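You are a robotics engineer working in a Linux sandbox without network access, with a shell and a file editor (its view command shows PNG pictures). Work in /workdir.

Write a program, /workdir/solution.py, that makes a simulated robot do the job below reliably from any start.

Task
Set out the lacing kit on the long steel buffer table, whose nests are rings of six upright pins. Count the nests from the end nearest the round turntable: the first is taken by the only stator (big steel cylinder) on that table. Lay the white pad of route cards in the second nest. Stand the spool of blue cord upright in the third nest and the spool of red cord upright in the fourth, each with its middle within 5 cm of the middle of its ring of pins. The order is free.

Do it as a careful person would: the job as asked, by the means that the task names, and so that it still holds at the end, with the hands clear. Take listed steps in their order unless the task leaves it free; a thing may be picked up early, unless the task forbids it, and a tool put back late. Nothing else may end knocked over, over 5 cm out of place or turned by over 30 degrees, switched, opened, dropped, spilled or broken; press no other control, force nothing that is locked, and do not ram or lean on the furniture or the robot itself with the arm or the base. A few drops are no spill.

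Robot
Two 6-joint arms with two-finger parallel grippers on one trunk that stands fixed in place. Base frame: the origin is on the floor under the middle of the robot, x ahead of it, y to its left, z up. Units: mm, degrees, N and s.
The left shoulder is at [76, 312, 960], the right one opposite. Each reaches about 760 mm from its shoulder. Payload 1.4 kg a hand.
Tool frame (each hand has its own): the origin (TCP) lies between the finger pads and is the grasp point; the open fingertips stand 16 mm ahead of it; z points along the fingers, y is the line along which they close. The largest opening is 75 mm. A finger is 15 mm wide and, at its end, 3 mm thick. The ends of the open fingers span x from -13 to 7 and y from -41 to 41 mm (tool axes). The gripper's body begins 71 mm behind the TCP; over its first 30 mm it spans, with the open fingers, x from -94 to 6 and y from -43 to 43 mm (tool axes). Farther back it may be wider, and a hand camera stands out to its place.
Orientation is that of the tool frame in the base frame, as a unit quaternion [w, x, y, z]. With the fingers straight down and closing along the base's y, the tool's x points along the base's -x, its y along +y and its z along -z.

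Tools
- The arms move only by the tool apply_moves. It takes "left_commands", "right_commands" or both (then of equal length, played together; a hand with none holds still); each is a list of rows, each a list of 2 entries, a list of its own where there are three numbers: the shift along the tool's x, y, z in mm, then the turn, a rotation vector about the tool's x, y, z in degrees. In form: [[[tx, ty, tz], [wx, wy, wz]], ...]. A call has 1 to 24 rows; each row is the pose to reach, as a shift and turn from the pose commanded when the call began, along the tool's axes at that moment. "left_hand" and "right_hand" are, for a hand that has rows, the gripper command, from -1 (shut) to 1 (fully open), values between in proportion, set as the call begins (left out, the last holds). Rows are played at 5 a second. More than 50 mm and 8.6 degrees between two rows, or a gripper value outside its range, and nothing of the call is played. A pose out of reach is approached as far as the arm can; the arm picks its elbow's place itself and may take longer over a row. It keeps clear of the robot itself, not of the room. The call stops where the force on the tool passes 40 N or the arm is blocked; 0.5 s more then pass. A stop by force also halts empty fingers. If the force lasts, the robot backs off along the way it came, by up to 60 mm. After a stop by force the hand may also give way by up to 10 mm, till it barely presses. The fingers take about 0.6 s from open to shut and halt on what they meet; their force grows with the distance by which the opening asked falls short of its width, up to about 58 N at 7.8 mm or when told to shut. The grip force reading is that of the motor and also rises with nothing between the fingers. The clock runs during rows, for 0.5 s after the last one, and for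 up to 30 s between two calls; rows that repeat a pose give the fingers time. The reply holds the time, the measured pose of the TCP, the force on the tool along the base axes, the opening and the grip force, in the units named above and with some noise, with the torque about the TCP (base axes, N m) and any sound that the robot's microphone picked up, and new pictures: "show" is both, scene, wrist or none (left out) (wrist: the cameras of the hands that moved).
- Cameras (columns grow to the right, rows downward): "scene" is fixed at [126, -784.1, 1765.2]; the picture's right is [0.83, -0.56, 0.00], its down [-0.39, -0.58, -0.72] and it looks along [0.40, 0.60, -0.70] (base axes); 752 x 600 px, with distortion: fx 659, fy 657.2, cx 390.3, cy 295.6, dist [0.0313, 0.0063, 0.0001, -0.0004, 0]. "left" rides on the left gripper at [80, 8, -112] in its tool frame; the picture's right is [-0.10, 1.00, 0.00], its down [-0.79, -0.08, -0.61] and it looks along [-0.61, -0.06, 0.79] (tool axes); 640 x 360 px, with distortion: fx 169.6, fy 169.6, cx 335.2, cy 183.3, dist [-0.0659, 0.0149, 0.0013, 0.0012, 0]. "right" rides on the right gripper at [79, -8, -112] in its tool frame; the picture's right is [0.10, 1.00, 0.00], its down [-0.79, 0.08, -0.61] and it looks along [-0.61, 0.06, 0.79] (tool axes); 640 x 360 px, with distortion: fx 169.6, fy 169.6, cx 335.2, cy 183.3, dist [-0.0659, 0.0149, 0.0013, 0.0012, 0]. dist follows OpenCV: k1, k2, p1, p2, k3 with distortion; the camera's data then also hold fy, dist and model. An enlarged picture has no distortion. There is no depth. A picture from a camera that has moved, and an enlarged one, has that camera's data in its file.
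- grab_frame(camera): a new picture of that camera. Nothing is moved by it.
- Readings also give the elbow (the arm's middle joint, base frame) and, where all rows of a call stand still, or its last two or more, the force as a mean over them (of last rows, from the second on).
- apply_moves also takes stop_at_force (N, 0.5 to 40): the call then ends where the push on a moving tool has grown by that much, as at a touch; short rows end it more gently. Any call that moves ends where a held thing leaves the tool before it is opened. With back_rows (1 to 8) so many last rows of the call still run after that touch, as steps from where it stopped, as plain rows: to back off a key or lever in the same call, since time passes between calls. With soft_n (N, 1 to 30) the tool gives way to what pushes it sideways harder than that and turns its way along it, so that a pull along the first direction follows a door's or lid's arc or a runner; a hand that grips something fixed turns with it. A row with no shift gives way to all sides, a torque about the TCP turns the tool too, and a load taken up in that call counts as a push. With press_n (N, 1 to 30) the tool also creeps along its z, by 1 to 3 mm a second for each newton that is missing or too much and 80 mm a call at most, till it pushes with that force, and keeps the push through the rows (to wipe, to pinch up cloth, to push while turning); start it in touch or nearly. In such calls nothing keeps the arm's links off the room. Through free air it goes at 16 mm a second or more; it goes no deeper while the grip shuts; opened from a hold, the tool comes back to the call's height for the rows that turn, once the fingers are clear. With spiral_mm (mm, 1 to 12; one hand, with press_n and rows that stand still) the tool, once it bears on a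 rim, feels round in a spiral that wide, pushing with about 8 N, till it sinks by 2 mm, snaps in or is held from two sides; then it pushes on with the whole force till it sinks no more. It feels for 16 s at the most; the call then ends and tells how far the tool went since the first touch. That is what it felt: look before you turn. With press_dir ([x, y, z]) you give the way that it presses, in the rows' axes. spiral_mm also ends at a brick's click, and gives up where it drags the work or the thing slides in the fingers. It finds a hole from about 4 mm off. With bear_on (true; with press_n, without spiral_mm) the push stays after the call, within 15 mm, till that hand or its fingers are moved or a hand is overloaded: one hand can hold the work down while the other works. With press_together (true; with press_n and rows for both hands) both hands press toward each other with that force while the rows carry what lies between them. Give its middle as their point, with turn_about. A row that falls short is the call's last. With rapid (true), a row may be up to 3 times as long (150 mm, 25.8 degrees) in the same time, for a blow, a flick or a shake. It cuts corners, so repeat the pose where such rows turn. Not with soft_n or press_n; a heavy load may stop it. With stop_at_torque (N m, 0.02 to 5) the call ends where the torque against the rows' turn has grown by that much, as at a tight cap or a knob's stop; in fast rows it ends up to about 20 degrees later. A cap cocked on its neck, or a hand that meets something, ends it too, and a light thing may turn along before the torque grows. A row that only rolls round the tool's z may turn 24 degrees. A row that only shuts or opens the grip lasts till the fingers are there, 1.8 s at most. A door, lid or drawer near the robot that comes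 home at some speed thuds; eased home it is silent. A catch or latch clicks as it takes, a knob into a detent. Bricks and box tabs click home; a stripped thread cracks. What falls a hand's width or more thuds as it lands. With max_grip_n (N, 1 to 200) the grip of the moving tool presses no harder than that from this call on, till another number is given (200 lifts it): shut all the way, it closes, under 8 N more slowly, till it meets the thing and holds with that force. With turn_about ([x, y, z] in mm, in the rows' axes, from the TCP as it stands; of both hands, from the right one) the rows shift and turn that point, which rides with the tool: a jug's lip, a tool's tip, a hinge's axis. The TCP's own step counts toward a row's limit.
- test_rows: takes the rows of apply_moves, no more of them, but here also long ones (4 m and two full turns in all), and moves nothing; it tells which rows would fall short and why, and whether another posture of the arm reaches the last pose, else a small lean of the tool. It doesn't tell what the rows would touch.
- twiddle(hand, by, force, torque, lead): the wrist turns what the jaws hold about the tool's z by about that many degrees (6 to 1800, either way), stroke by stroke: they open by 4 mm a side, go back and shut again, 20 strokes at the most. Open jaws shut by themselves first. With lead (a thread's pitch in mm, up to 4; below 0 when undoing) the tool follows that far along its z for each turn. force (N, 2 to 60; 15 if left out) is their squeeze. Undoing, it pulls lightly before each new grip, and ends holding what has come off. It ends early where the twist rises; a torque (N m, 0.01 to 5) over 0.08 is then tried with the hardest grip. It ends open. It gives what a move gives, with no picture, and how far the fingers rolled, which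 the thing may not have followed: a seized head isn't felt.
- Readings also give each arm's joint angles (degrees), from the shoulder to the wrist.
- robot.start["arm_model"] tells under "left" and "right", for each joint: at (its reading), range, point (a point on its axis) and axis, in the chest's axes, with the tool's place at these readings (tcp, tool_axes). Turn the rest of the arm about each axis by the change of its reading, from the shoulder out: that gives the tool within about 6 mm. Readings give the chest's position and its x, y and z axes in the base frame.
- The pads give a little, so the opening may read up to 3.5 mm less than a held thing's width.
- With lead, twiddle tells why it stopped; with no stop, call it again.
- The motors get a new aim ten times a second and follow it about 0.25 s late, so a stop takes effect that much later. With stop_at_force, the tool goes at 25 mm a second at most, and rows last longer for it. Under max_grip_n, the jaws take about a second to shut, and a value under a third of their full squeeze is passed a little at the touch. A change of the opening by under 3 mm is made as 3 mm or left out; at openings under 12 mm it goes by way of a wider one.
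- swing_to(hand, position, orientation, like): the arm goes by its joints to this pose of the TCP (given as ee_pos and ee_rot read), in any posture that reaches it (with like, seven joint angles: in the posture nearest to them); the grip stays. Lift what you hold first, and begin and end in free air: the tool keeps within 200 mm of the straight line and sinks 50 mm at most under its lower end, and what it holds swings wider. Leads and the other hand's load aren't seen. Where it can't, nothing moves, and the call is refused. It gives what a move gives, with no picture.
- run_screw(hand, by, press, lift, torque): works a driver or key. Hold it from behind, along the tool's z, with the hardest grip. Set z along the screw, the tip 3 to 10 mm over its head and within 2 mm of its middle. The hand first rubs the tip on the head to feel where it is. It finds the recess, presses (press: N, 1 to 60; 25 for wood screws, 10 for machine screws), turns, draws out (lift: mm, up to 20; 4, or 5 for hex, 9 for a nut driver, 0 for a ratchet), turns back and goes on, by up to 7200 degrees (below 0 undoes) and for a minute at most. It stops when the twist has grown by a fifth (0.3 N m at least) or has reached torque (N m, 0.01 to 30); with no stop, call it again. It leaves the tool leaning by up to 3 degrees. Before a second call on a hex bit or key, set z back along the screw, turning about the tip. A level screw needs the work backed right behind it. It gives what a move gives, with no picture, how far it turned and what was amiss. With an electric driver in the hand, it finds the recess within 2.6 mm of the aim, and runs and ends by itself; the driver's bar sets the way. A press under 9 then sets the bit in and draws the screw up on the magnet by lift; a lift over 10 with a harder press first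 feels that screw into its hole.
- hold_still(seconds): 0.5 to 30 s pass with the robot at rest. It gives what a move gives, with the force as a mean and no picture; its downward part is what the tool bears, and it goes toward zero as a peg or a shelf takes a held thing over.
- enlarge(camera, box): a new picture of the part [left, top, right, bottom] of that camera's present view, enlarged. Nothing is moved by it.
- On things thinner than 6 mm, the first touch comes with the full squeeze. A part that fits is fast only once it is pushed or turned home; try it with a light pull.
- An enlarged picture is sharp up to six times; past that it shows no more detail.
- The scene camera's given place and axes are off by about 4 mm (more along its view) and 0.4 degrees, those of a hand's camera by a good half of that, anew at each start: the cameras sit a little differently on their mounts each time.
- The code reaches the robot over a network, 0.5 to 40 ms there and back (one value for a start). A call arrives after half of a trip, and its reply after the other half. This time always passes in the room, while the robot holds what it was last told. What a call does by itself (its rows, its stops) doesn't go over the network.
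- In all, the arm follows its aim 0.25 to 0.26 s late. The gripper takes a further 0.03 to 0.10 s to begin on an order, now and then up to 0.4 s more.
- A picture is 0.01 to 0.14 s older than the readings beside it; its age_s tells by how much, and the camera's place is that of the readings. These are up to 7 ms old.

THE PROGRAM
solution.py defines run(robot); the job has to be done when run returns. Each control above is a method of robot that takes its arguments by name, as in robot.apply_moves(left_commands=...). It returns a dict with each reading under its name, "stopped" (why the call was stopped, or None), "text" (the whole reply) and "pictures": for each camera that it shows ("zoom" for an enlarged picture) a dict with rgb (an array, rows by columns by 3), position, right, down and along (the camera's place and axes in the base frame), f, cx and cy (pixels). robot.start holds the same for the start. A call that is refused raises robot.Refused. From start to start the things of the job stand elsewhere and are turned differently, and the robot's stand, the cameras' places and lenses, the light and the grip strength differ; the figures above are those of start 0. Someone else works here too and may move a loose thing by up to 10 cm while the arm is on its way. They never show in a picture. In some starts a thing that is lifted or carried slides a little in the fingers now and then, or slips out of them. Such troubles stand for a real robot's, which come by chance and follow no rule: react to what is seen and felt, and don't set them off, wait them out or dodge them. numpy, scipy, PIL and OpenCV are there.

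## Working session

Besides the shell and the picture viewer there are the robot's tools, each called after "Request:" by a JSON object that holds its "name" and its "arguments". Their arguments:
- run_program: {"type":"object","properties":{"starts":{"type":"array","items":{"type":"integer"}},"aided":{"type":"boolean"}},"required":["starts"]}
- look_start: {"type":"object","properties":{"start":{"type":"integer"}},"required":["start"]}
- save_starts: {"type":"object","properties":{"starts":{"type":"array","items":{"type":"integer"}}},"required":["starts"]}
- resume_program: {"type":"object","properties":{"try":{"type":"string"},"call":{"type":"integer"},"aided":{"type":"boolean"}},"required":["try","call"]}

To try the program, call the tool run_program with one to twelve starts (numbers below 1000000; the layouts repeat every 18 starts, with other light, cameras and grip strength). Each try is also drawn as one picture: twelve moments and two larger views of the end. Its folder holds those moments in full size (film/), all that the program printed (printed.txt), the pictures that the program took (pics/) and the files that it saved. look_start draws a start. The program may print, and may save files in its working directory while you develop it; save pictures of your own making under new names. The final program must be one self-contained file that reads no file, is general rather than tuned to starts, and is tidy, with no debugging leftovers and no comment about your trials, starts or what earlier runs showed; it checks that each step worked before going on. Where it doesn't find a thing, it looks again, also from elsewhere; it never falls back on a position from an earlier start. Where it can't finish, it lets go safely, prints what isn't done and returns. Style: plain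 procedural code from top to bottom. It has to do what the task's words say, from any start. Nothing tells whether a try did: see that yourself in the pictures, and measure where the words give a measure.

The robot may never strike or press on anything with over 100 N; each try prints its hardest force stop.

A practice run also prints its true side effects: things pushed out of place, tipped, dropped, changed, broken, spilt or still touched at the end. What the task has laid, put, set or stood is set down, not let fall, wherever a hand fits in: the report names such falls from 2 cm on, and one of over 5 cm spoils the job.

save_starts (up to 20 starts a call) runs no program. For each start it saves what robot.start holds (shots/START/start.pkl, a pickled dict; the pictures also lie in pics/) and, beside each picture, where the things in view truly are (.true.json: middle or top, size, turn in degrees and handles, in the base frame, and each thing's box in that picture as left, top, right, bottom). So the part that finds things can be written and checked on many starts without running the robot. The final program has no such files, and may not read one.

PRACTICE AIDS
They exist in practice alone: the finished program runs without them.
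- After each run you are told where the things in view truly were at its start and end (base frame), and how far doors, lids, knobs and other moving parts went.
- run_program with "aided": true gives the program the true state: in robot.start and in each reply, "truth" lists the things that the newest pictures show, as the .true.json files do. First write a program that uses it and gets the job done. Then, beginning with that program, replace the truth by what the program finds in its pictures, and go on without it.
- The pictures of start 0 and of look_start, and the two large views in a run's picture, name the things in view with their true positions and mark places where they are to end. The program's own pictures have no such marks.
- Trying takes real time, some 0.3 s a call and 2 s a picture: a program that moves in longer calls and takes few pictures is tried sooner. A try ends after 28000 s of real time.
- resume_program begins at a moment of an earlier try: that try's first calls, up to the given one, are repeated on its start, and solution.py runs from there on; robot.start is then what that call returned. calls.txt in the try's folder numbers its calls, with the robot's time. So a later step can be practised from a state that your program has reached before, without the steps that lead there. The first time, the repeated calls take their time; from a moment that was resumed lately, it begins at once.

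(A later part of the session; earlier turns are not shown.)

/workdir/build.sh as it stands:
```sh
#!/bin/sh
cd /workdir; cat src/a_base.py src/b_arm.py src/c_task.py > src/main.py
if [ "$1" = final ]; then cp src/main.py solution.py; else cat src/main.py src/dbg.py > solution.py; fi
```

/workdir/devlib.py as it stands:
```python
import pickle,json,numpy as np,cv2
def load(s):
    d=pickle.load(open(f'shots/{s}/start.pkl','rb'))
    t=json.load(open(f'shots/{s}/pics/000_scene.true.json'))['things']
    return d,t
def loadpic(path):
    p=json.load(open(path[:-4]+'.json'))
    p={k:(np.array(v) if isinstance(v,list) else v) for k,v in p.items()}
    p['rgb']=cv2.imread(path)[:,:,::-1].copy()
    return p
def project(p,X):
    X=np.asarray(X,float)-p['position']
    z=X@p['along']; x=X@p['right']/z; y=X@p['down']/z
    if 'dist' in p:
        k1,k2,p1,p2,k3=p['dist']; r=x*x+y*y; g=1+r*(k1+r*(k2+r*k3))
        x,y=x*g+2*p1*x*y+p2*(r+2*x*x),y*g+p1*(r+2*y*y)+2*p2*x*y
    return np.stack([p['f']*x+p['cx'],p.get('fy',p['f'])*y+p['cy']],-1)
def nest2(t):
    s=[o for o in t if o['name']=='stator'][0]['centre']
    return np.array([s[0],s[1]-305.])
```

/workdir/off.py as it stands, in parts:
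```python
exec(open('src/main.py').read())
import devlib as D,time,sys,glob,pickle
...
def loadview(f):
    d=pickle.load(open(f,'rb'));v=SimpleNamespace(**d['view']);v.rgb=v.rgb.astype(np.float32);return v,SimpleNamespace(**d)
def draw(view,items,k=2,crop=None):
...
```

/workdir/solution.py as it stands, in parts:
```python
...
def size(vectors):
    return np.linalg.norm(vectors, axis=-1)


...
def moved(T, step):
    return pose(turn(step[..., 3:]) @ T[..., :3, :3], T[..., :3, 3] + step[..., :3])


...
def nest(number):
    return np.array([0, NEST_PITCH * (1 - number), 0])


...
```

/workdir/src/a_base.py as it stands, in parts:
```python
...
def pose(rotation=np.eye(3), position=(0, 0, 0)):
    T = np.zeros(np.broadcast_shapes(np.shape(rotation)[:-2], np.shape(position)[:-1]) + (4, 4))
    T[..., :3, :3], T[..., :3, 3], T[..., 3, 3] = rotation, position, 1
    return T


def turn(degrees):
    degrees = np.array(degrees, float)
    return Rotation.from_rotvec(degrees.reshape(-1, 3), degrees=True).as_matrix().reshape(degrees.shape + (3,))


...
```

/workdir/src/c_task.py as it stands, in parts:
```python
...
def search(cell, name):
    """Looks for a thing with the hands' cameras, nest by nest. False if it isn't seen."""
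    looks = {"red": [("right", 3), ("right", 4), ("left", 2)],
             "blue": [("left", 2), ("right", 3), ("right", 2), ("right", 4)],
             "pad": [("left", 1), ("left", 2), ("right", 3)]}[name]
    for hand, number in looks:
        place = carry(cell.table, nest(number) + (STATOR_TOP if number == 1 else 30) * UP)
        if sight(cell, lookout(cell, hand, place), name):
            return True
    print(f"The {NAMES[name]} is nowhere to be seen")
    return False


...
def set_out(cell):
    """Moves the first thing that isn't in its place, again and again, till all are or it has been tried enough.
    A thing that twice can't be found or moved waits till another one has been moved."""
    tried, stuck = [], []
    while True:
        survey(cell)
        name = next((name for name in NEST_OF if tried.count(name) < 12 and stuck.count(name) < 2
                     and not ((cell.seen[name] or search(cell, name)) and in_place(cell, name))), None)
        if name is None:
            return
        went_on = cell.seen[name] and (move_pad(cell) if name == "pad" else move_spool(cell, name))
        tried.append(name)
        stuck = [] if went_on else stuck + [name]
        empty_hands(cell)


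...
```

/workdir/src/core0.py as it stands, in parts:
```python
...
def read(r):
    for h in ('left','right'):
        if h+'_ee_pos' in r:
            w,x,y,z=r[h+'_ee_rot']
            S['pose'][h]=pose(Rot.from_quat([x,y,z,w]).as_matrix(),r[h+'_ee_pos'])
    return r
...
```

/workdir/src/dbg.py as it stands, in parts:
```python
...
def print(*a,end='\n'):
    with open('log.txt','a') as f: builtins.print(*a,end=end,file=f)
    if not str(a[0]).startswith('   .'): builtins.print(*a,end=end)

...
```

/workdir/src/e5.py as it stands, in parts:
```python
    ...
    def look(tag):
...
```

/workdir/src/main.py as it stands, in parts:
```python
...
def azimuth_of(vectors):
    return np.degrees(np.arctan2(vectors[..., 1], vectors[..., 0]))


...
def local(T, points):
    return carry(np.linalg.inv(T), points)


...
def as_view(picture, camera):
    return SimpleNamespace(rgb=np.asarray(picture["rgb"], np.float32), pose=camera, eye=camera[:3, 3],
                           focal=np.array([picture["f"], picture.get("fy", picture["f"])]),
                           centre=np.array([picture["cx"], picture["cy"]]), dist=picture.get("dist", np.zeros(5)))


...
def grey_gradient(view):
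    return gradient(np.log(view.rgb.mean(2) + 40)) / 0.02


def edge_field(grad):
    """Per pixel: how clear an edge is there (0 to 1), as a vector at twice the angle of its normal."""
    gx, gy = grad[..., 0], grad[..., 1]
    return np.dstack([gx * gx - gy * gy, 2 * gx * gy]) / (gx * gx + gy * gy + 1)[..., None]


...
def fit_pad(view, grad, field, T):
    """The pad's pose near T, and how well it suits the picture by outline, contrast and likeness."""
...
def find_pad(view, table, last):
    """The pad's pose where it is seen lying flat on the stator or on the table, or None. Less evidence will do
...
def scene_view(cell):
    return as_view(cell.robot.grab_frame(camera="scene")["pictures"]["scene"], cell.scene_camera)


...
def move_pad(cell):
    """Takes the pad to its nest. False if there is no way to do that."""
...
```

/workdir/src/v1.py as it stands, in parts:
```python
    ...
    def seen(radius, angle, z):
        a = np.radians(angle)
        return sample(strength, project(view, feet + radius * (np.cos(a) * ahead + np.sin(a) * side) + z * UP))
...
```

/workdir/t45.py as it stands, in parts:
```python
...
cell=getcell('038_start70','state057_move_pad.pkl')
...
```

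View /workdir/runs/048_start87/film.png

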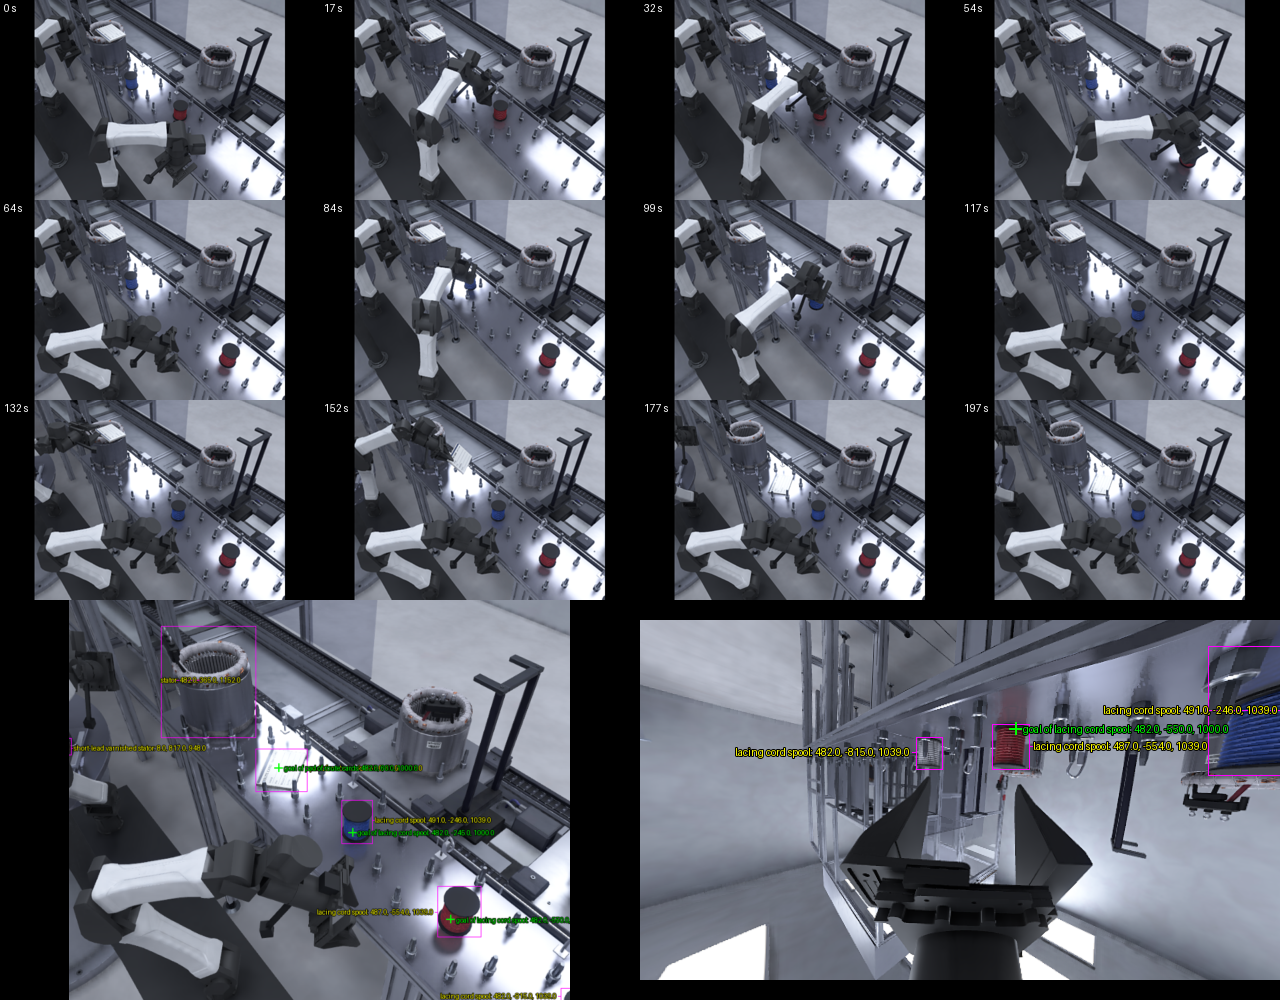

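```bash
cd /workdir; export OMP_NUM_THREADS=1; python - <<'EOF'
import glob,re
n=0;tot=0
for f in sorted(glob.glob('runs/0[2-4]*/log.txt')):
    if int(f[5:8])<24: continue
    s=open(f).read();tot+=1
    pre=s.split('lay_pad at call')[0]
    k=pre.count('find pad None')
    if k: print(f,k,pre.count('find pad ['))
print(tot)
EOF
python -c "
import cv2,numpy as np
a=[cv2.resize(cv2.imread(f'runs/048_start87/pics/{n}_left.png'),None,fx=1.2,fy=1.2) for n in (118,120)]
cv2.imwrite('pics/a.png',np.hstack(a))"
```

```text
runs/025_start45/log.txt 1 5
runs/027_start41/log.txt 2 6
runs/028_start1/log.txt 10 2
runs/029_start1/log.txt 1 0
runs/030_start1/log.txt 1 0
runs/041_start1/log.txt 5 5
133
```

View /workdir/pics/a.png

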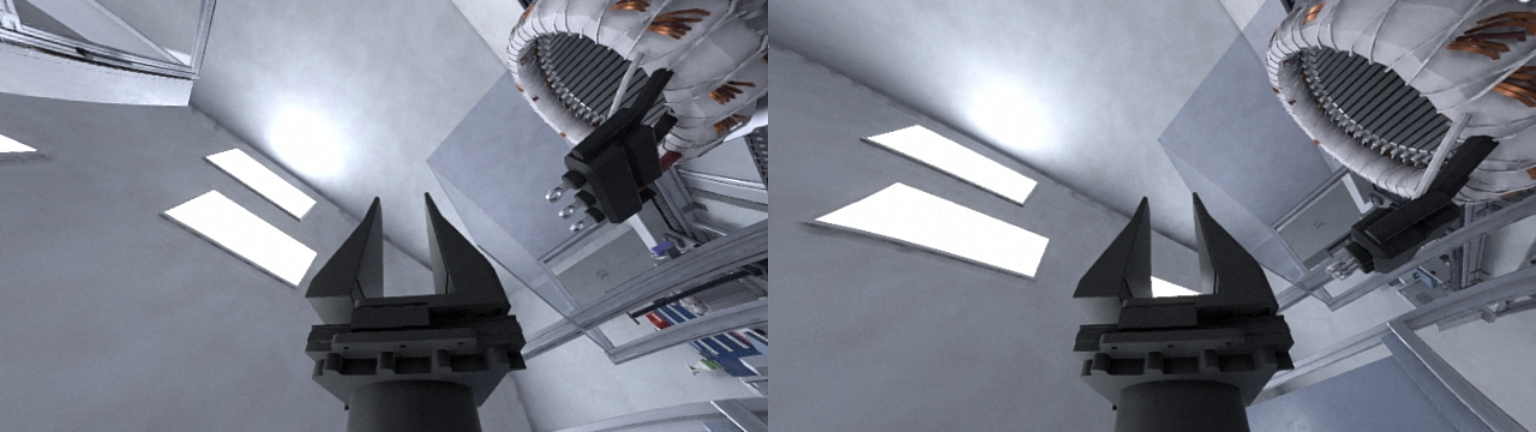

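```bash
cd /workdir; for r in 041_start1 028_start1 027_start41 025_start45; do echo == $r; grep "find pad\|hand_view left\|pad\b" runs/$r/log.txt | sed '/lay_pad at/q' | cut -c1-150 | tail -22; done
```

```text
== 041_start1
   . find pad [ 544.8  346.8 1209.5] tilt 1 yaw 85 rel [ 10.5 -62.3 209.5]
   . view016   . hand_view left True tool [ 489.8  154.3 1138.3] off [-2.3 -3.8 -2. ] tw [-0.3 -0.5  2.9] w 75.0
   . view017   . hand_view left True tool [ 501.3  145.3 1085.4] off [-1.7 -3.9 -1.2] tw [-0.3 -0.5  2.8] w 75.0
   . view018   . hand_view left True tool [ 514.6  139.1 1072.8] off [-2.3 -4.9 -2. ] tw [-0.3 -0.3  2.8] w 75.0
   . view019   . hand_view left True tool [ 474.5  126.5 1148.4] off [-3.5 -6.  -3.1] tw [-0.1 -0.6  3.1] w 67.6
   . view020   . hand_view left True tool [ 472.8  125.7 1083.2] off [-4.3 -7.2 -3.3] tw [ 0.  -0.8  3.1] w 67.6
   . view021   . hand_view left True tool [ 421.4  128.4 1123.3] off [-3.4 -5.3 -2.7] tw [-0.2 -0.8  2.9] w 74.6
   . find pad None rel None
   . view028   . hand_view left True tool [ 420.6  289.8 1325.4] off [-5.6 -8.1  3.5] tw [-1.4 -0.3  2. ] w 74.6
   . find pad None rel None
   . view029   . hand_view left True tool [ 450.2  117.6 1144.5] off [-3.3 -5.2 -1.8] tw [-0.3 -0.7  3. ] w 74.6
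   . find pad None rel None
   . find pad None rel None
The pad is nowhere to be seen
   . find pad None rel None
   . view031   . hand_view left True tool [ 406.5  283.  1291.1] off [-5.5 -8.   2.8] tw [-1.2 -0.2  2.3] w 74.6
   . find pad [ 533.6  344.4 1209.3] tilt 0 yaw 89 rel [ -0.6 -64.7 209.3]
   . move_pad at call 147
The left hand takes the pad from [ 534.  344. 1209.]
   . view032   . hand_view left True tool [ 428.1  260.4 1289.6] off [ -2.9 -10.2  -2.6] tw [0.5 0.1 2.8] w 43.5
   . view033   . hand_view left True tool [ 453.1  271.3 1208.2] off [ -2.2 -10.7  -2.6] tw [0.4 0.3 2.9] w 43.5
   . lay_pad at call 158
== 028_start1
   . find pad None rel None
   . view016   . hand_view left True tool [ 458.5  145.2 1140.9] off [-1.6 -5.9 -1.3] tw [-0.4 -0.5  3. ] w 75.0
   . view017   . hand_view left True tool [ 462.   143.  1081.4] off [-0.2 -3.8 -1.4] tw [-0.6 -0.4  2.9] w 75.0
   . view018   . hand_view left True tool [ 469.1  134.1 1065.1] off [ 0.2 -3.6 -0.4] tw [-0.7  0.2  2.5] w 75.0
   . view019   . hand_view left True tool [ 491.    83.5 1145.9] off [-1.7 -5.4 -3.6] tw [-0.2 -0.2  3. ] w 66.8
   . find pad None rel None
   . find pad None rel None
   . view026   . hand_view left True tool [ 417.3  291.4 1324.4] off [-7.7 -8.4  1.8] tw [-1.8 -0.4  2. ] w 75.0
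   . find pad None rel None
   . view027   . hand_view left True tool [ 454.6  109.3 1144.4] off [-4.5 -7.2 -2.3] tw [-0.1 -0.8  3.1] w 75.0
   . find pad None rel None
   . find pad None rel None
The pad is nowhere to be seen
   . find pad None rel None
   . view029   . hand_view left True tool [ 404.8  343.5 1328.3] off [ -4.2 -11.4   0.7] tw [0.6 0.1 2.7] w 75.0
   . find pad [ 541.7  344.8 1209.9] tilt 0 yaw 89 rel [  7.4 -64.3 209.9]
   . move_pad at call 134
The left hand takes the pad from [ 542.  345. 1210.]
   . view030   . hand_view left True tool [ 435.6  247.8 1295.5] off [ -4.  -11.1  -1.6] tw [0.8 0.2 2.6] w 44.0
   . find pad [ 542.   342.4 1209.8] tilt 1 yaw 89 rel [  7.7 -66.8 209.8]
   . view031   . hand_view left True tool [ 465.3  258.8 1205.8] off [ -2.6 -11.1  -2.7] tw [0.6 0.2 2.6] w 44.0
   . lay_pad at call 143
== 027_start41
   . find pad [ 542.   353.9 1209.5] tilt 1 yaw 90 rel [ -0.2 -66.  209.5]
   . find pad [ 542.1  354.  1209.5] tilt 1 yaw 90 rel [ -0.  -65.8 209.5]
   . find pad [ 542.1  353.8 1209.7] tilt 0 yaw 90 rel [ -0.  -66.  209.7]
   . move_pad at call 60
   . view014   . hand_view left True tool [ 469.7  142.6 1153.7] off [10.   0.6  5.6] tw [ 1.6 -2.2 -0.8] w 75.0
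The left hand takes the pad from [ 542.  354. 1210.]
   . view015   . hand_view left True tool [ 433.   273.8 1293.6] off [7.4 4.4 7.6] tw [ 1.8  0.7 -0.1] w 43.9
   . find pad None rel None
The pad isn't where it was
   . find pad [ 542.1  354.2 1209.5] tilt 1 yaw 90 rel [ -0.  -65.6 209.5]
   . move_pad at call 67
The left hand takes the pad from [ 542.  354. 1209.]
   . view016   . hand_view left True tool [ 430.4  270.6 1296.5] off [6.5 4.1 7.1] tw [ 2.   1.2 -0.1] w 43.9
   . find pad None rel None
The pad isn't where it was
   . find pad [ 541.9  353.6 1209.7] tilt 1 yaw 90 rel [ -0.3 -66.2 209.7]
   . move_pad at call 72
The left hand takes the pad from [ 542.  354. 1210.]
   . view017   . hand_view left True tool [ 432.8  269.7 1295.8] off [7.3 3.7 6.8] tw [ 1.8  1.  -0.2] w 43.9
   . find pad [ 543.7  346.6 1209.1] tilt 0 yaw 88 rel [  1.5 -73.2 209.1]
   . view018   . hand_view left True tool [ 460.1  286.  1210.6] off [4.9 9.6 7.6] tw [ 1.9  1.4 -1. ] w 43.9
   . lay_pad at call 81
== 025_start45
   . find pad [ 488.2  349.3 1209.8] tilt 0 yaw 91 rel [  6.9 -66.3 209.8]
   . find pad [ 488.2  349.5 1209.7] tilt 0 yaw 90 rel [  6.9 -66.2 209.7]
   . find pad [ 488.1  349.2 1209.8] tilt 0 yaw 90 rel [  6.8 -66.4 209.8]
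   . move_pad at call 51
   . view014   . hand_view left True tool [ 393.9  142.9 1145.9] off [-6.   0.6 -0.2] tw [-0.9 -0.6  1.7] w 75.0
The left hand takes the pad from [ 488.  349. 1210.]
   . view015   . hand_view left True tool [ 374.8  295.5 1297.1] off [-8.5  0.8  0.4] tw [-0.6  0.5  0.9] w 44.1
   . find pad None rel None
The pad isn't where it was
   . find pad [ 481.3  349.6 1209.5] tilt 0 yaw 90 rel [  0.1 -66.  209.5]
   . move_pad at call 58
The left hand takes the pad from [ 481.  350. 1210.]
   . view016   . hand_view left True tool [ 372.9  264.7 1295.4] off [-8.2 -1.1 -1.3] tw [ 1.1 -1.2  1.2] w 44.1
   . find pad [ 481.4  349.9 1209.1] tilt 0 yaw 89 rel [  0.1 -65.7 209.1]
   . view017   . hand_view left True tool [ 403.2  275.9 1208.6] off [-6.4 -1.8 -1.2] tw [ 0.8 -1.2  1.4] w 44.1
   . lay_pad at call 67
```

```bash
cd /workdir; export OMP_NUM_THREADS=1; ls runs/041_start1/pics | grep scene.png | tr '\n' ' '; grep -n "find pad" runs/041_start1/log.txt | cut -c1-110; cat > t60.py <<'EOF'
exec(open('off.py').read())
ims=[]
for r,n in (('041_start1',28),('041_start1',31),('028_start1',26),('028_start1',29)):
    v,d=loadview(f'runs/{r}/view{n:03d}.pkl')
    P=d.table@pose(turn([0,0,90]),[-2,-65,209.7])
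    ims.append(cv2.resize(draw(v,[(P,pad_outline,(0,255,0))],1),None,fx=1.2,fy=1.2))
cv2.imwrite('pics/a.png',np.vstack([np.hstack(ims[:2]),np.hstack(ims[2:])]))
EOF
python t60.py
```

```text
000_scene.png 001_scene.png 036_scene.png 069_scene.png 098_scene.png 165_scene.png 176_scene.png 184_scene.png 206_scene.png 3:   . find pad [ 530.7  345.7 1209.5] tilt 0 yaw 89 rel [ -3.5 -63.4 209.5]
46:   . find pad [ 530.9  345.7 1209.5] tilt 0 yaw 89 rel [ -3.4 -63.5 209.5]
84:   . find pad [ 530.9  345.6 1209.4] tilt 0 yaw 89 rel [ -3.4 -63.6 209.4]
119:   . find pad [ 544.8  346.8 1209.5] tilt 1 yaw 85 rel [ 10.5 -62.3 209.5]
199:   . find pad None rel None
203:   . find pad None rel None
207:   . find pad None rel None
213:   . find pad None rel None
219:   . find pad None rel None
223:   . find pad [ 533.6  344.4 1209.3] tilt 0 yaw 89 rel [ -0.6 -64.7 209.3]
245:   . find pad [ 541.3  100.  1004.9] tilt 0 yaw 40 rel [ 8.2 -4.1  4.9]
250:   . find pad [ 537.2   98.1 1004.7] tilt 0 yaw 40 rel [ 4.1 -6.1  4.7]
```

View /workdir/pics/a.png

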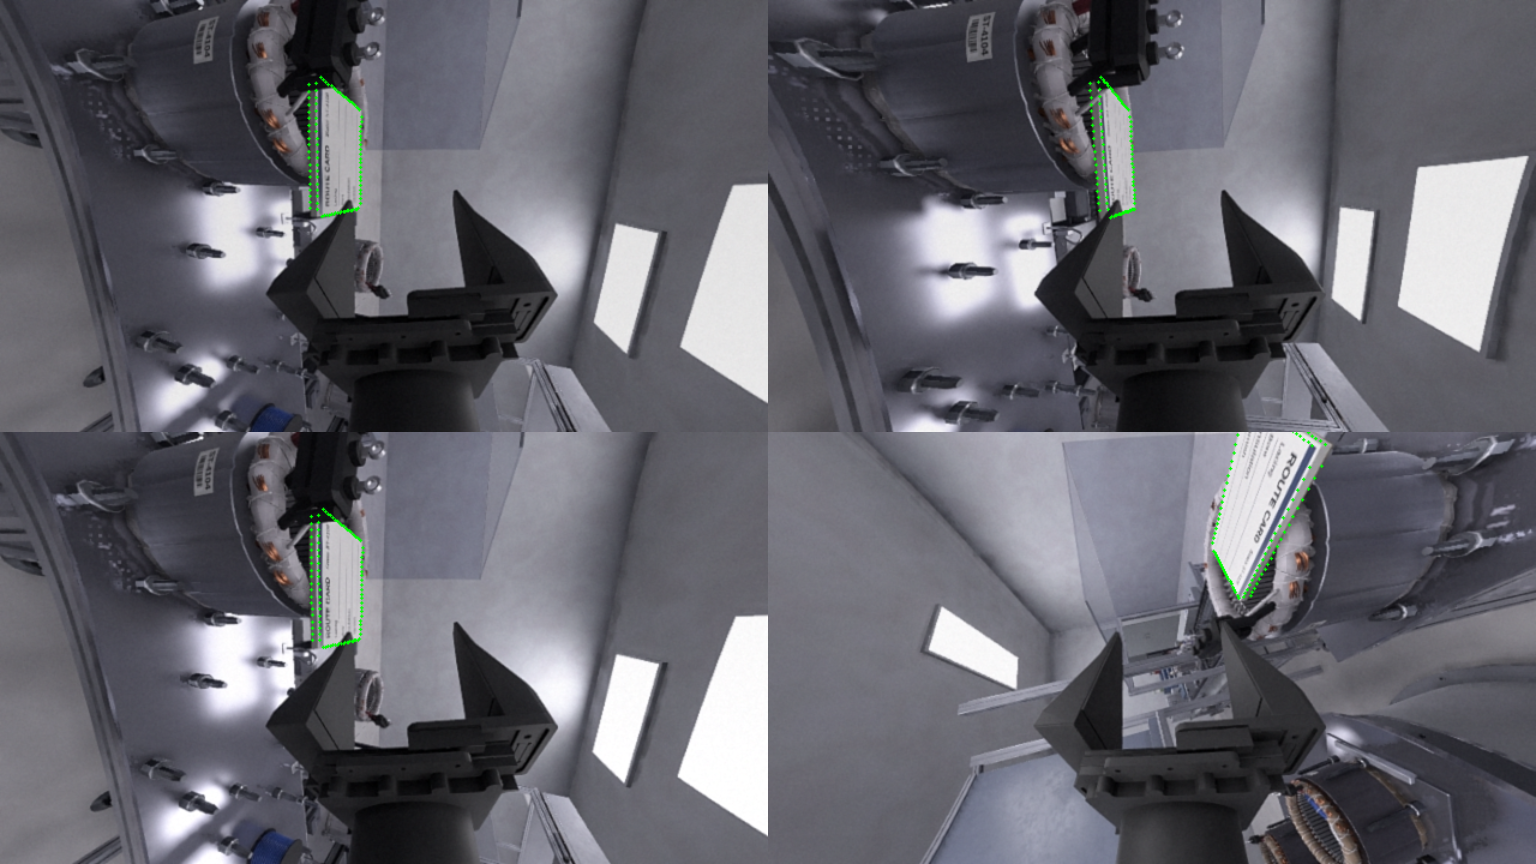

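```bash
cd /workdir; export OMP_NUM_THREADS=1; python - <<'EOF'
import cv2,numpy as np,glob
fs=['runs/041_start1/pics/001_scene.png','runs/041_start1/pics/165_scene.png']+sorted(glob.glob('runs/048_start91/pics/*scene.png'))[-3:-2]
a=[cv2.imread(f) for f in fs]
cv2.imwrite('pics/a.png',np.hstack([cv2.resize(x,None,fx=0.7,fy=0.7) for x in a]))
EOF
grep "find pad" runs/048_start91/log.txt | cut -c1-110;  grep "find pad" runs/0[34]*_start{37,55,73}/log.txt | cut -c1-130
```

```text
   . find pad [ 527.   350.  1209.2] tilt 0 yaw 90 rel [ -0.9 -63.6 209.2]
   . find pad [ 526.9  349.8 1209. ] tilt 1 yaw 90 rel [ -1.  -63.8 209. ]
   . find pad [ 526.9  349.9 1209.1] tilt 0 yaw 90 rel [ -1.  -63.7 209.1]
   . find pad [ 532.9   91.2 1004.8] tilt 0 yaw 36 rel [  5.9 -17.4   4.8]
   . find pad [ 537.1   91.9 1004.6] tilt 0 yaw 37 rel [ 10.1 -16.7   4.6]
runs/031_start55/log.txt:   . find pad [ 525.1  349.9 1209.3] tilt 0 yaw 90 rel [ -2.2 -63.1 209.3]
runs/031_start55/log.txt:   . find pad [ 525.2  349.3 1209.5] tilt 0 yaw 90 rel [ -2.1 -63.8 209.5]
runs/031_start55/log.txt:   . find pad [ 525.3  349.3 1209.5] tilt 0 yaw 90 rel [ -2.  -63.7 209.5]
runs/031_start55/log.txt:   . find pad [ 529.3  348.2 1209.3] tilt 1 yaw 88 rel [  2.  -64.9 209.3]
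runs/031_start55/log.txt:   . find pad [ 530.7   98.6 1004.8] tilt 0 yaw 37 rel [ 3.3 -9.4  4.8]
runs/031_start55/log.txt:   . find pad [ 533.9   95.6 1004.7] tilt 0 yaw 38 rel [  6.5 -12.4   4.7]
runs/038_start73/log.txt:   . find pad [ 525.3  347.9 1209.2] tilt 0 yaw 90 rel [ -4.8 -65.7 209.2]
runs/038_start73/log.txt:   . find pad [ 524.7  348.4 1209.1] tilt 1 yaw 90 rel [ -5.4 -65.2 209.1]
runs/038_start73/log.txt:   . find pad [ 525.   349.2 1208.8] tilt 1 yaw 90 rel [ -5.1 -64.4 208.8]
runs/038_start73/log.txt:   . find pad [ 527.8  347.7 1209.4] tilt 0 yaw 87 rel [ -2.3 -65.8 209.4]
runs/038_start73/log.txt:   . find pad [ 534.7  105.3 1005.1] tilt 0 yaw 42 rel [ 5.  -3.2  5.1]
runs/038_start73/log.txt:   . find pad [ 531.    99.2 1004.9] tilt 0 yaw 42 rel [ 1.3 -9.4  4.9]grep: runs/0[34]*_start37/log.txt: No such file or directory
```

View /workdir/pics/a.png

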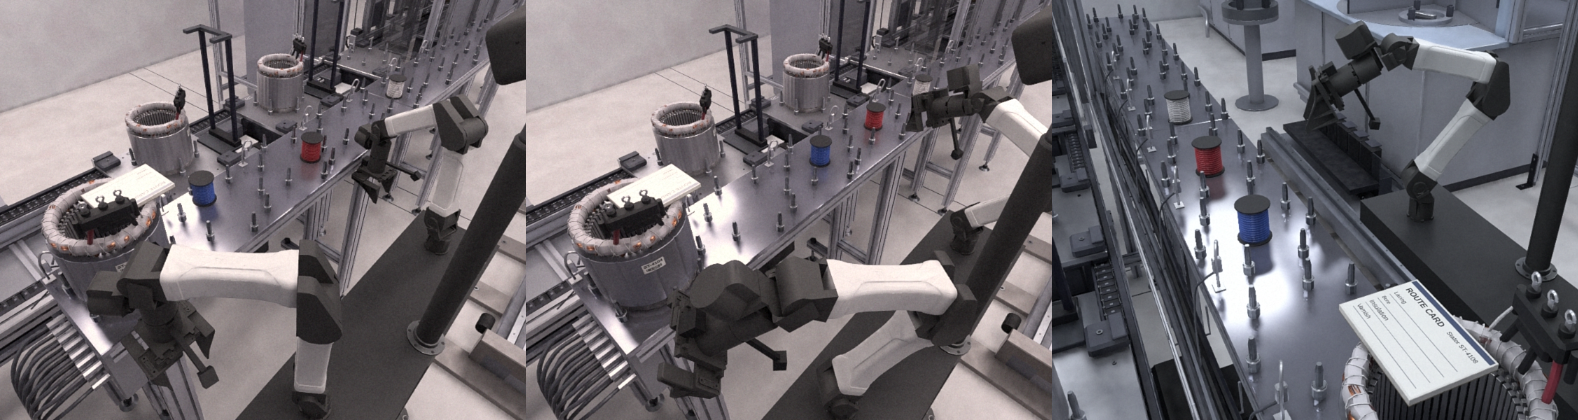

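```bash
cd /workdir; export OMP_NUM_THREADS=1; ./build.sh; cat > t61.py <<'EOF'
src=open('off.py').read().replace("exec(open('src/main.py').read())","exec(open('src/main.py').read().replace('return T if score > (1 if as_before else 1.3) else None','return T,score'))")
exec(src)
for r,n in (('041_start1',28),('041_start1',31),('028_start1',26),('028_start1',29)):
    v,d=loadview(f'runs/{r}/view{n:03d}.pkl')
    T,s=find_pad(v,d.table,None);print(r,n,local(d.table,T[:3,3]),azimuth_of(T[:3,0]).round(),round(s,2))
    P=d.table@pose(turn([0,0,90]),[-2,-65,209.7]);g=grey_gradient(v);T,s=fit_pad(v,g,edge_field(g),P);print('   true',local(d.table,T[:3,3]),round(s,2))
import os
for f in sorted(glob.glob('runs/04[678]_*/state*move_pad.pkl')):
    d,_=pickle.load(open(f,'rb'));r=os.path.dirname(f)
    out=[]
    for p in sorted(glob.glob(r+'/pics/*scene.png'))[1:]:
        v=as_view(D.loadpic(p),d['scene_camera']);T,s=find_pad(v,d['table'],None);l=local(d['table'],T[:3,3])
        out.append(f"{s:.2f}({l[1]:.0f},{l[2]:.0f})")
    print(r[5:],*out,flush=True)
EOF
timeout 560 python t61.py
```

```text
041_start1 28 [ -4.2 -64.  209.4] 90.0 1.29
   true [ -1.5 -64.2 209.7] 1.37
041_start1 31 [ -0.8 -64.6 209.4] 89.0 1.47
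   true [ -1.3 -64.9 209.6] 1.47
028_start1 26 [ -3.1 -65.4 209.5] 90.0 1.22
   true [ -3.1 -65.1 209.7] 1.22
028_start1 29 [ -2.  -64.1 210. ] 89.0 1.4
   true [ -1.8 -63.9 209.7] 1.39
046_start78 2.00(-66,210) 2.00(-65,210) 2.01(-65,210) 1.77(-65,210) 2.11(-311,5)
046_start79 2.18(-65,210) 2.17(-65,209) 2.18(-65,210) 2.13(-65,210) 2.17(-316,5)
046_start80 2.25(-64,209) 2.24(-64,210) 2.24(-64,210) 2.22(-64,209) 2.12(-305,5)
046_start81 1.93(-65,210) 1.89(-65,210) 1.91(-65,209) 1.90(-66,210) 1.40(-320,5)
046_start82 2.05(-65,210) 2.05(-65,210) 2.05(-65,210) 1.69(-65,209) 1.03(-312,5)
046_start83 2.24(-64,210) 2.24(-65,210) 2.23(-64,209) 2.23(-64,210) 2.25(-311,5)
047_start36 1.91(-69,210) 1.91(-68,209) 1.91(-68,209) 1.91(-69,210) 1.91(-69,210) 1.91(-68,209) 1.93(-68,209) 1.94(-328,5)
047_start38 1.86(-65,209) 1.85(-65,209) 1.86(-65,210) 1.81(-66,209) 1.91(-66,210) 1.85(-66,209) 1.85(-65,209) 1.88(-66,210) 1.82(-320,5)
047_start40 2.01(-63,210) 2.02(-62,210) 2.01(-62,210) 2.03(-62,210) 2.01(-63,210) 2.00(-62,210) 2.01(-322,5)
047_start42 2.09(-66,210) 2.08(-66,210) 2.09(-65,209) 2.09(-66,210) 2.08(-66,209) 1.88(-67,210) 1.26(-311,5)
047_start45 1.94(-66,210) 1.93(-67,210) 1.93(-66,210) 1.93(-67,210) 1.93(-66,210) 1.93(-66,210) 1.93(-67,210) 1.93(-66,210) 2.01(-66,210) 1.67(-321,5)
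047_start47 1.77(-66,209) 1.78(-67,209) 1.76(-68,210) 1.89(-66,209) 1.92(-67,209) 1.93(-68,210) 1.59(-314,5)
047_start49 2.16(-65,210) 2.17(-65,210) 2.16(-65,209) 2.16(-65,210) 2.16(-65,210) 2.15(-65,209) 2.25(-301,4)
047_start51 1.74(-66,209) 1.74(-66,209) 1.72(-66,209) 1.72(-67,210) 1.74(-65,209) 1.79(-66,210) 1.35(-317,5)
048_start84 2.02(-65,210) 2.02(-65,210) 2.01(-65,209) 1.84(-65,210) 1.62(-318,5)
048_start85 2.07(-66,209) 2.07(-66,210) 2.07(-66,210) 1.93(-66,210) 1.45(-297,5)
048_start86 2.11(-64,209) 2.11(-64,209) 2.12(-64,209) 2.11(-64,210) 1.25(-309,4)
048_start87 2.00(-66,210) 1.99(-66,210) 2.00(-66,210) 1.97(-66,210) 0.60(-356,5)
048_start88 1.83(-67,210) 1.86(-68,210) 1.86(-66,209) 1.86(-67,210) 1.86(-313,5)
048_start89 2.15(-64,209) 2.15(-63,210) 2.16(-64,210) 2.15(-64,209) 2.05(-290,5)
048_start90 2.02(-63,210) 2.02(-64,210) 2.02(-64,210) 2.02(-64,210) 2.05(-310,5)
048_start91 2.10(-64,209) 2.11(-64,209) 2.11(-64,209) 2.11(-64,209) 1.84(-322,5)
048_start92 1.97(-65,210) 1.96(-66,210) 1.97(-65,210) 1.92(-65,209) 1.73(-318,5)
048_start93 2.11(-64,209) 2.01(-64,209) 2.10(-64,210) 1.85(-64,210) 2.24(-311,5)
048_start94 1.80(-65,210) 1.80(-65,209) 1.80(-65,210) 1.86(-65,209) 0.83(-102,210)
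048_start95 1.92(-65,209) 1.92(-65,210) 1.93(-66,210) 1.85(-65,209) 1.73(-318,5)
```

```bash
cd /workdir; python - <<'EOF'
def sub(f,a,b):
    s=open(f).read();assert s.count(a)==1,(f,a,s.count(a));open(f,'w').write(s.replace(a,b))
C='src/c_task.py'
sub(C,'''    """Looks for a thing with the hands' cameras, nest by nest. False if it isn't seen."""
''','''    """Looks for a thing with the hands' cameras, nest by nest from where it last was. False if it isn't seen."""
''')
sub(C,'''             "pad": [("left", 1), ("left", 2), ("right", 3)]}[name]
''','''             "pad": [("left", 1), ("left", 2), ("right", 3)]}[name]
    if cell.things[name] is not None:
        looks.sort(key=lambda look: size(local(cell.table, cell.things[name][:3, 3]) - nest(look[1])))
''')
sub(C,'stuck.count(name) < 2','stuck.count(name) < 3')
sub(C,"A thing that twice can't be found or moved waits till another one has been moved.","A thing that can't be found or moved three times running waits till another one has been moved.")
EOF
./build.sh final; cp -r src src_bak8; awk 'length>120' solution.py; grep -n "open(\|pickle\|truth\|TODO\|debug" solution.py; wc -l solution.py; python -c "exec(open('solution.py').read())"; md5sum solution.py
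```

```text
1564 solution.py
b23510fc83246dff89bc4ebfce409c91  solution.py
```

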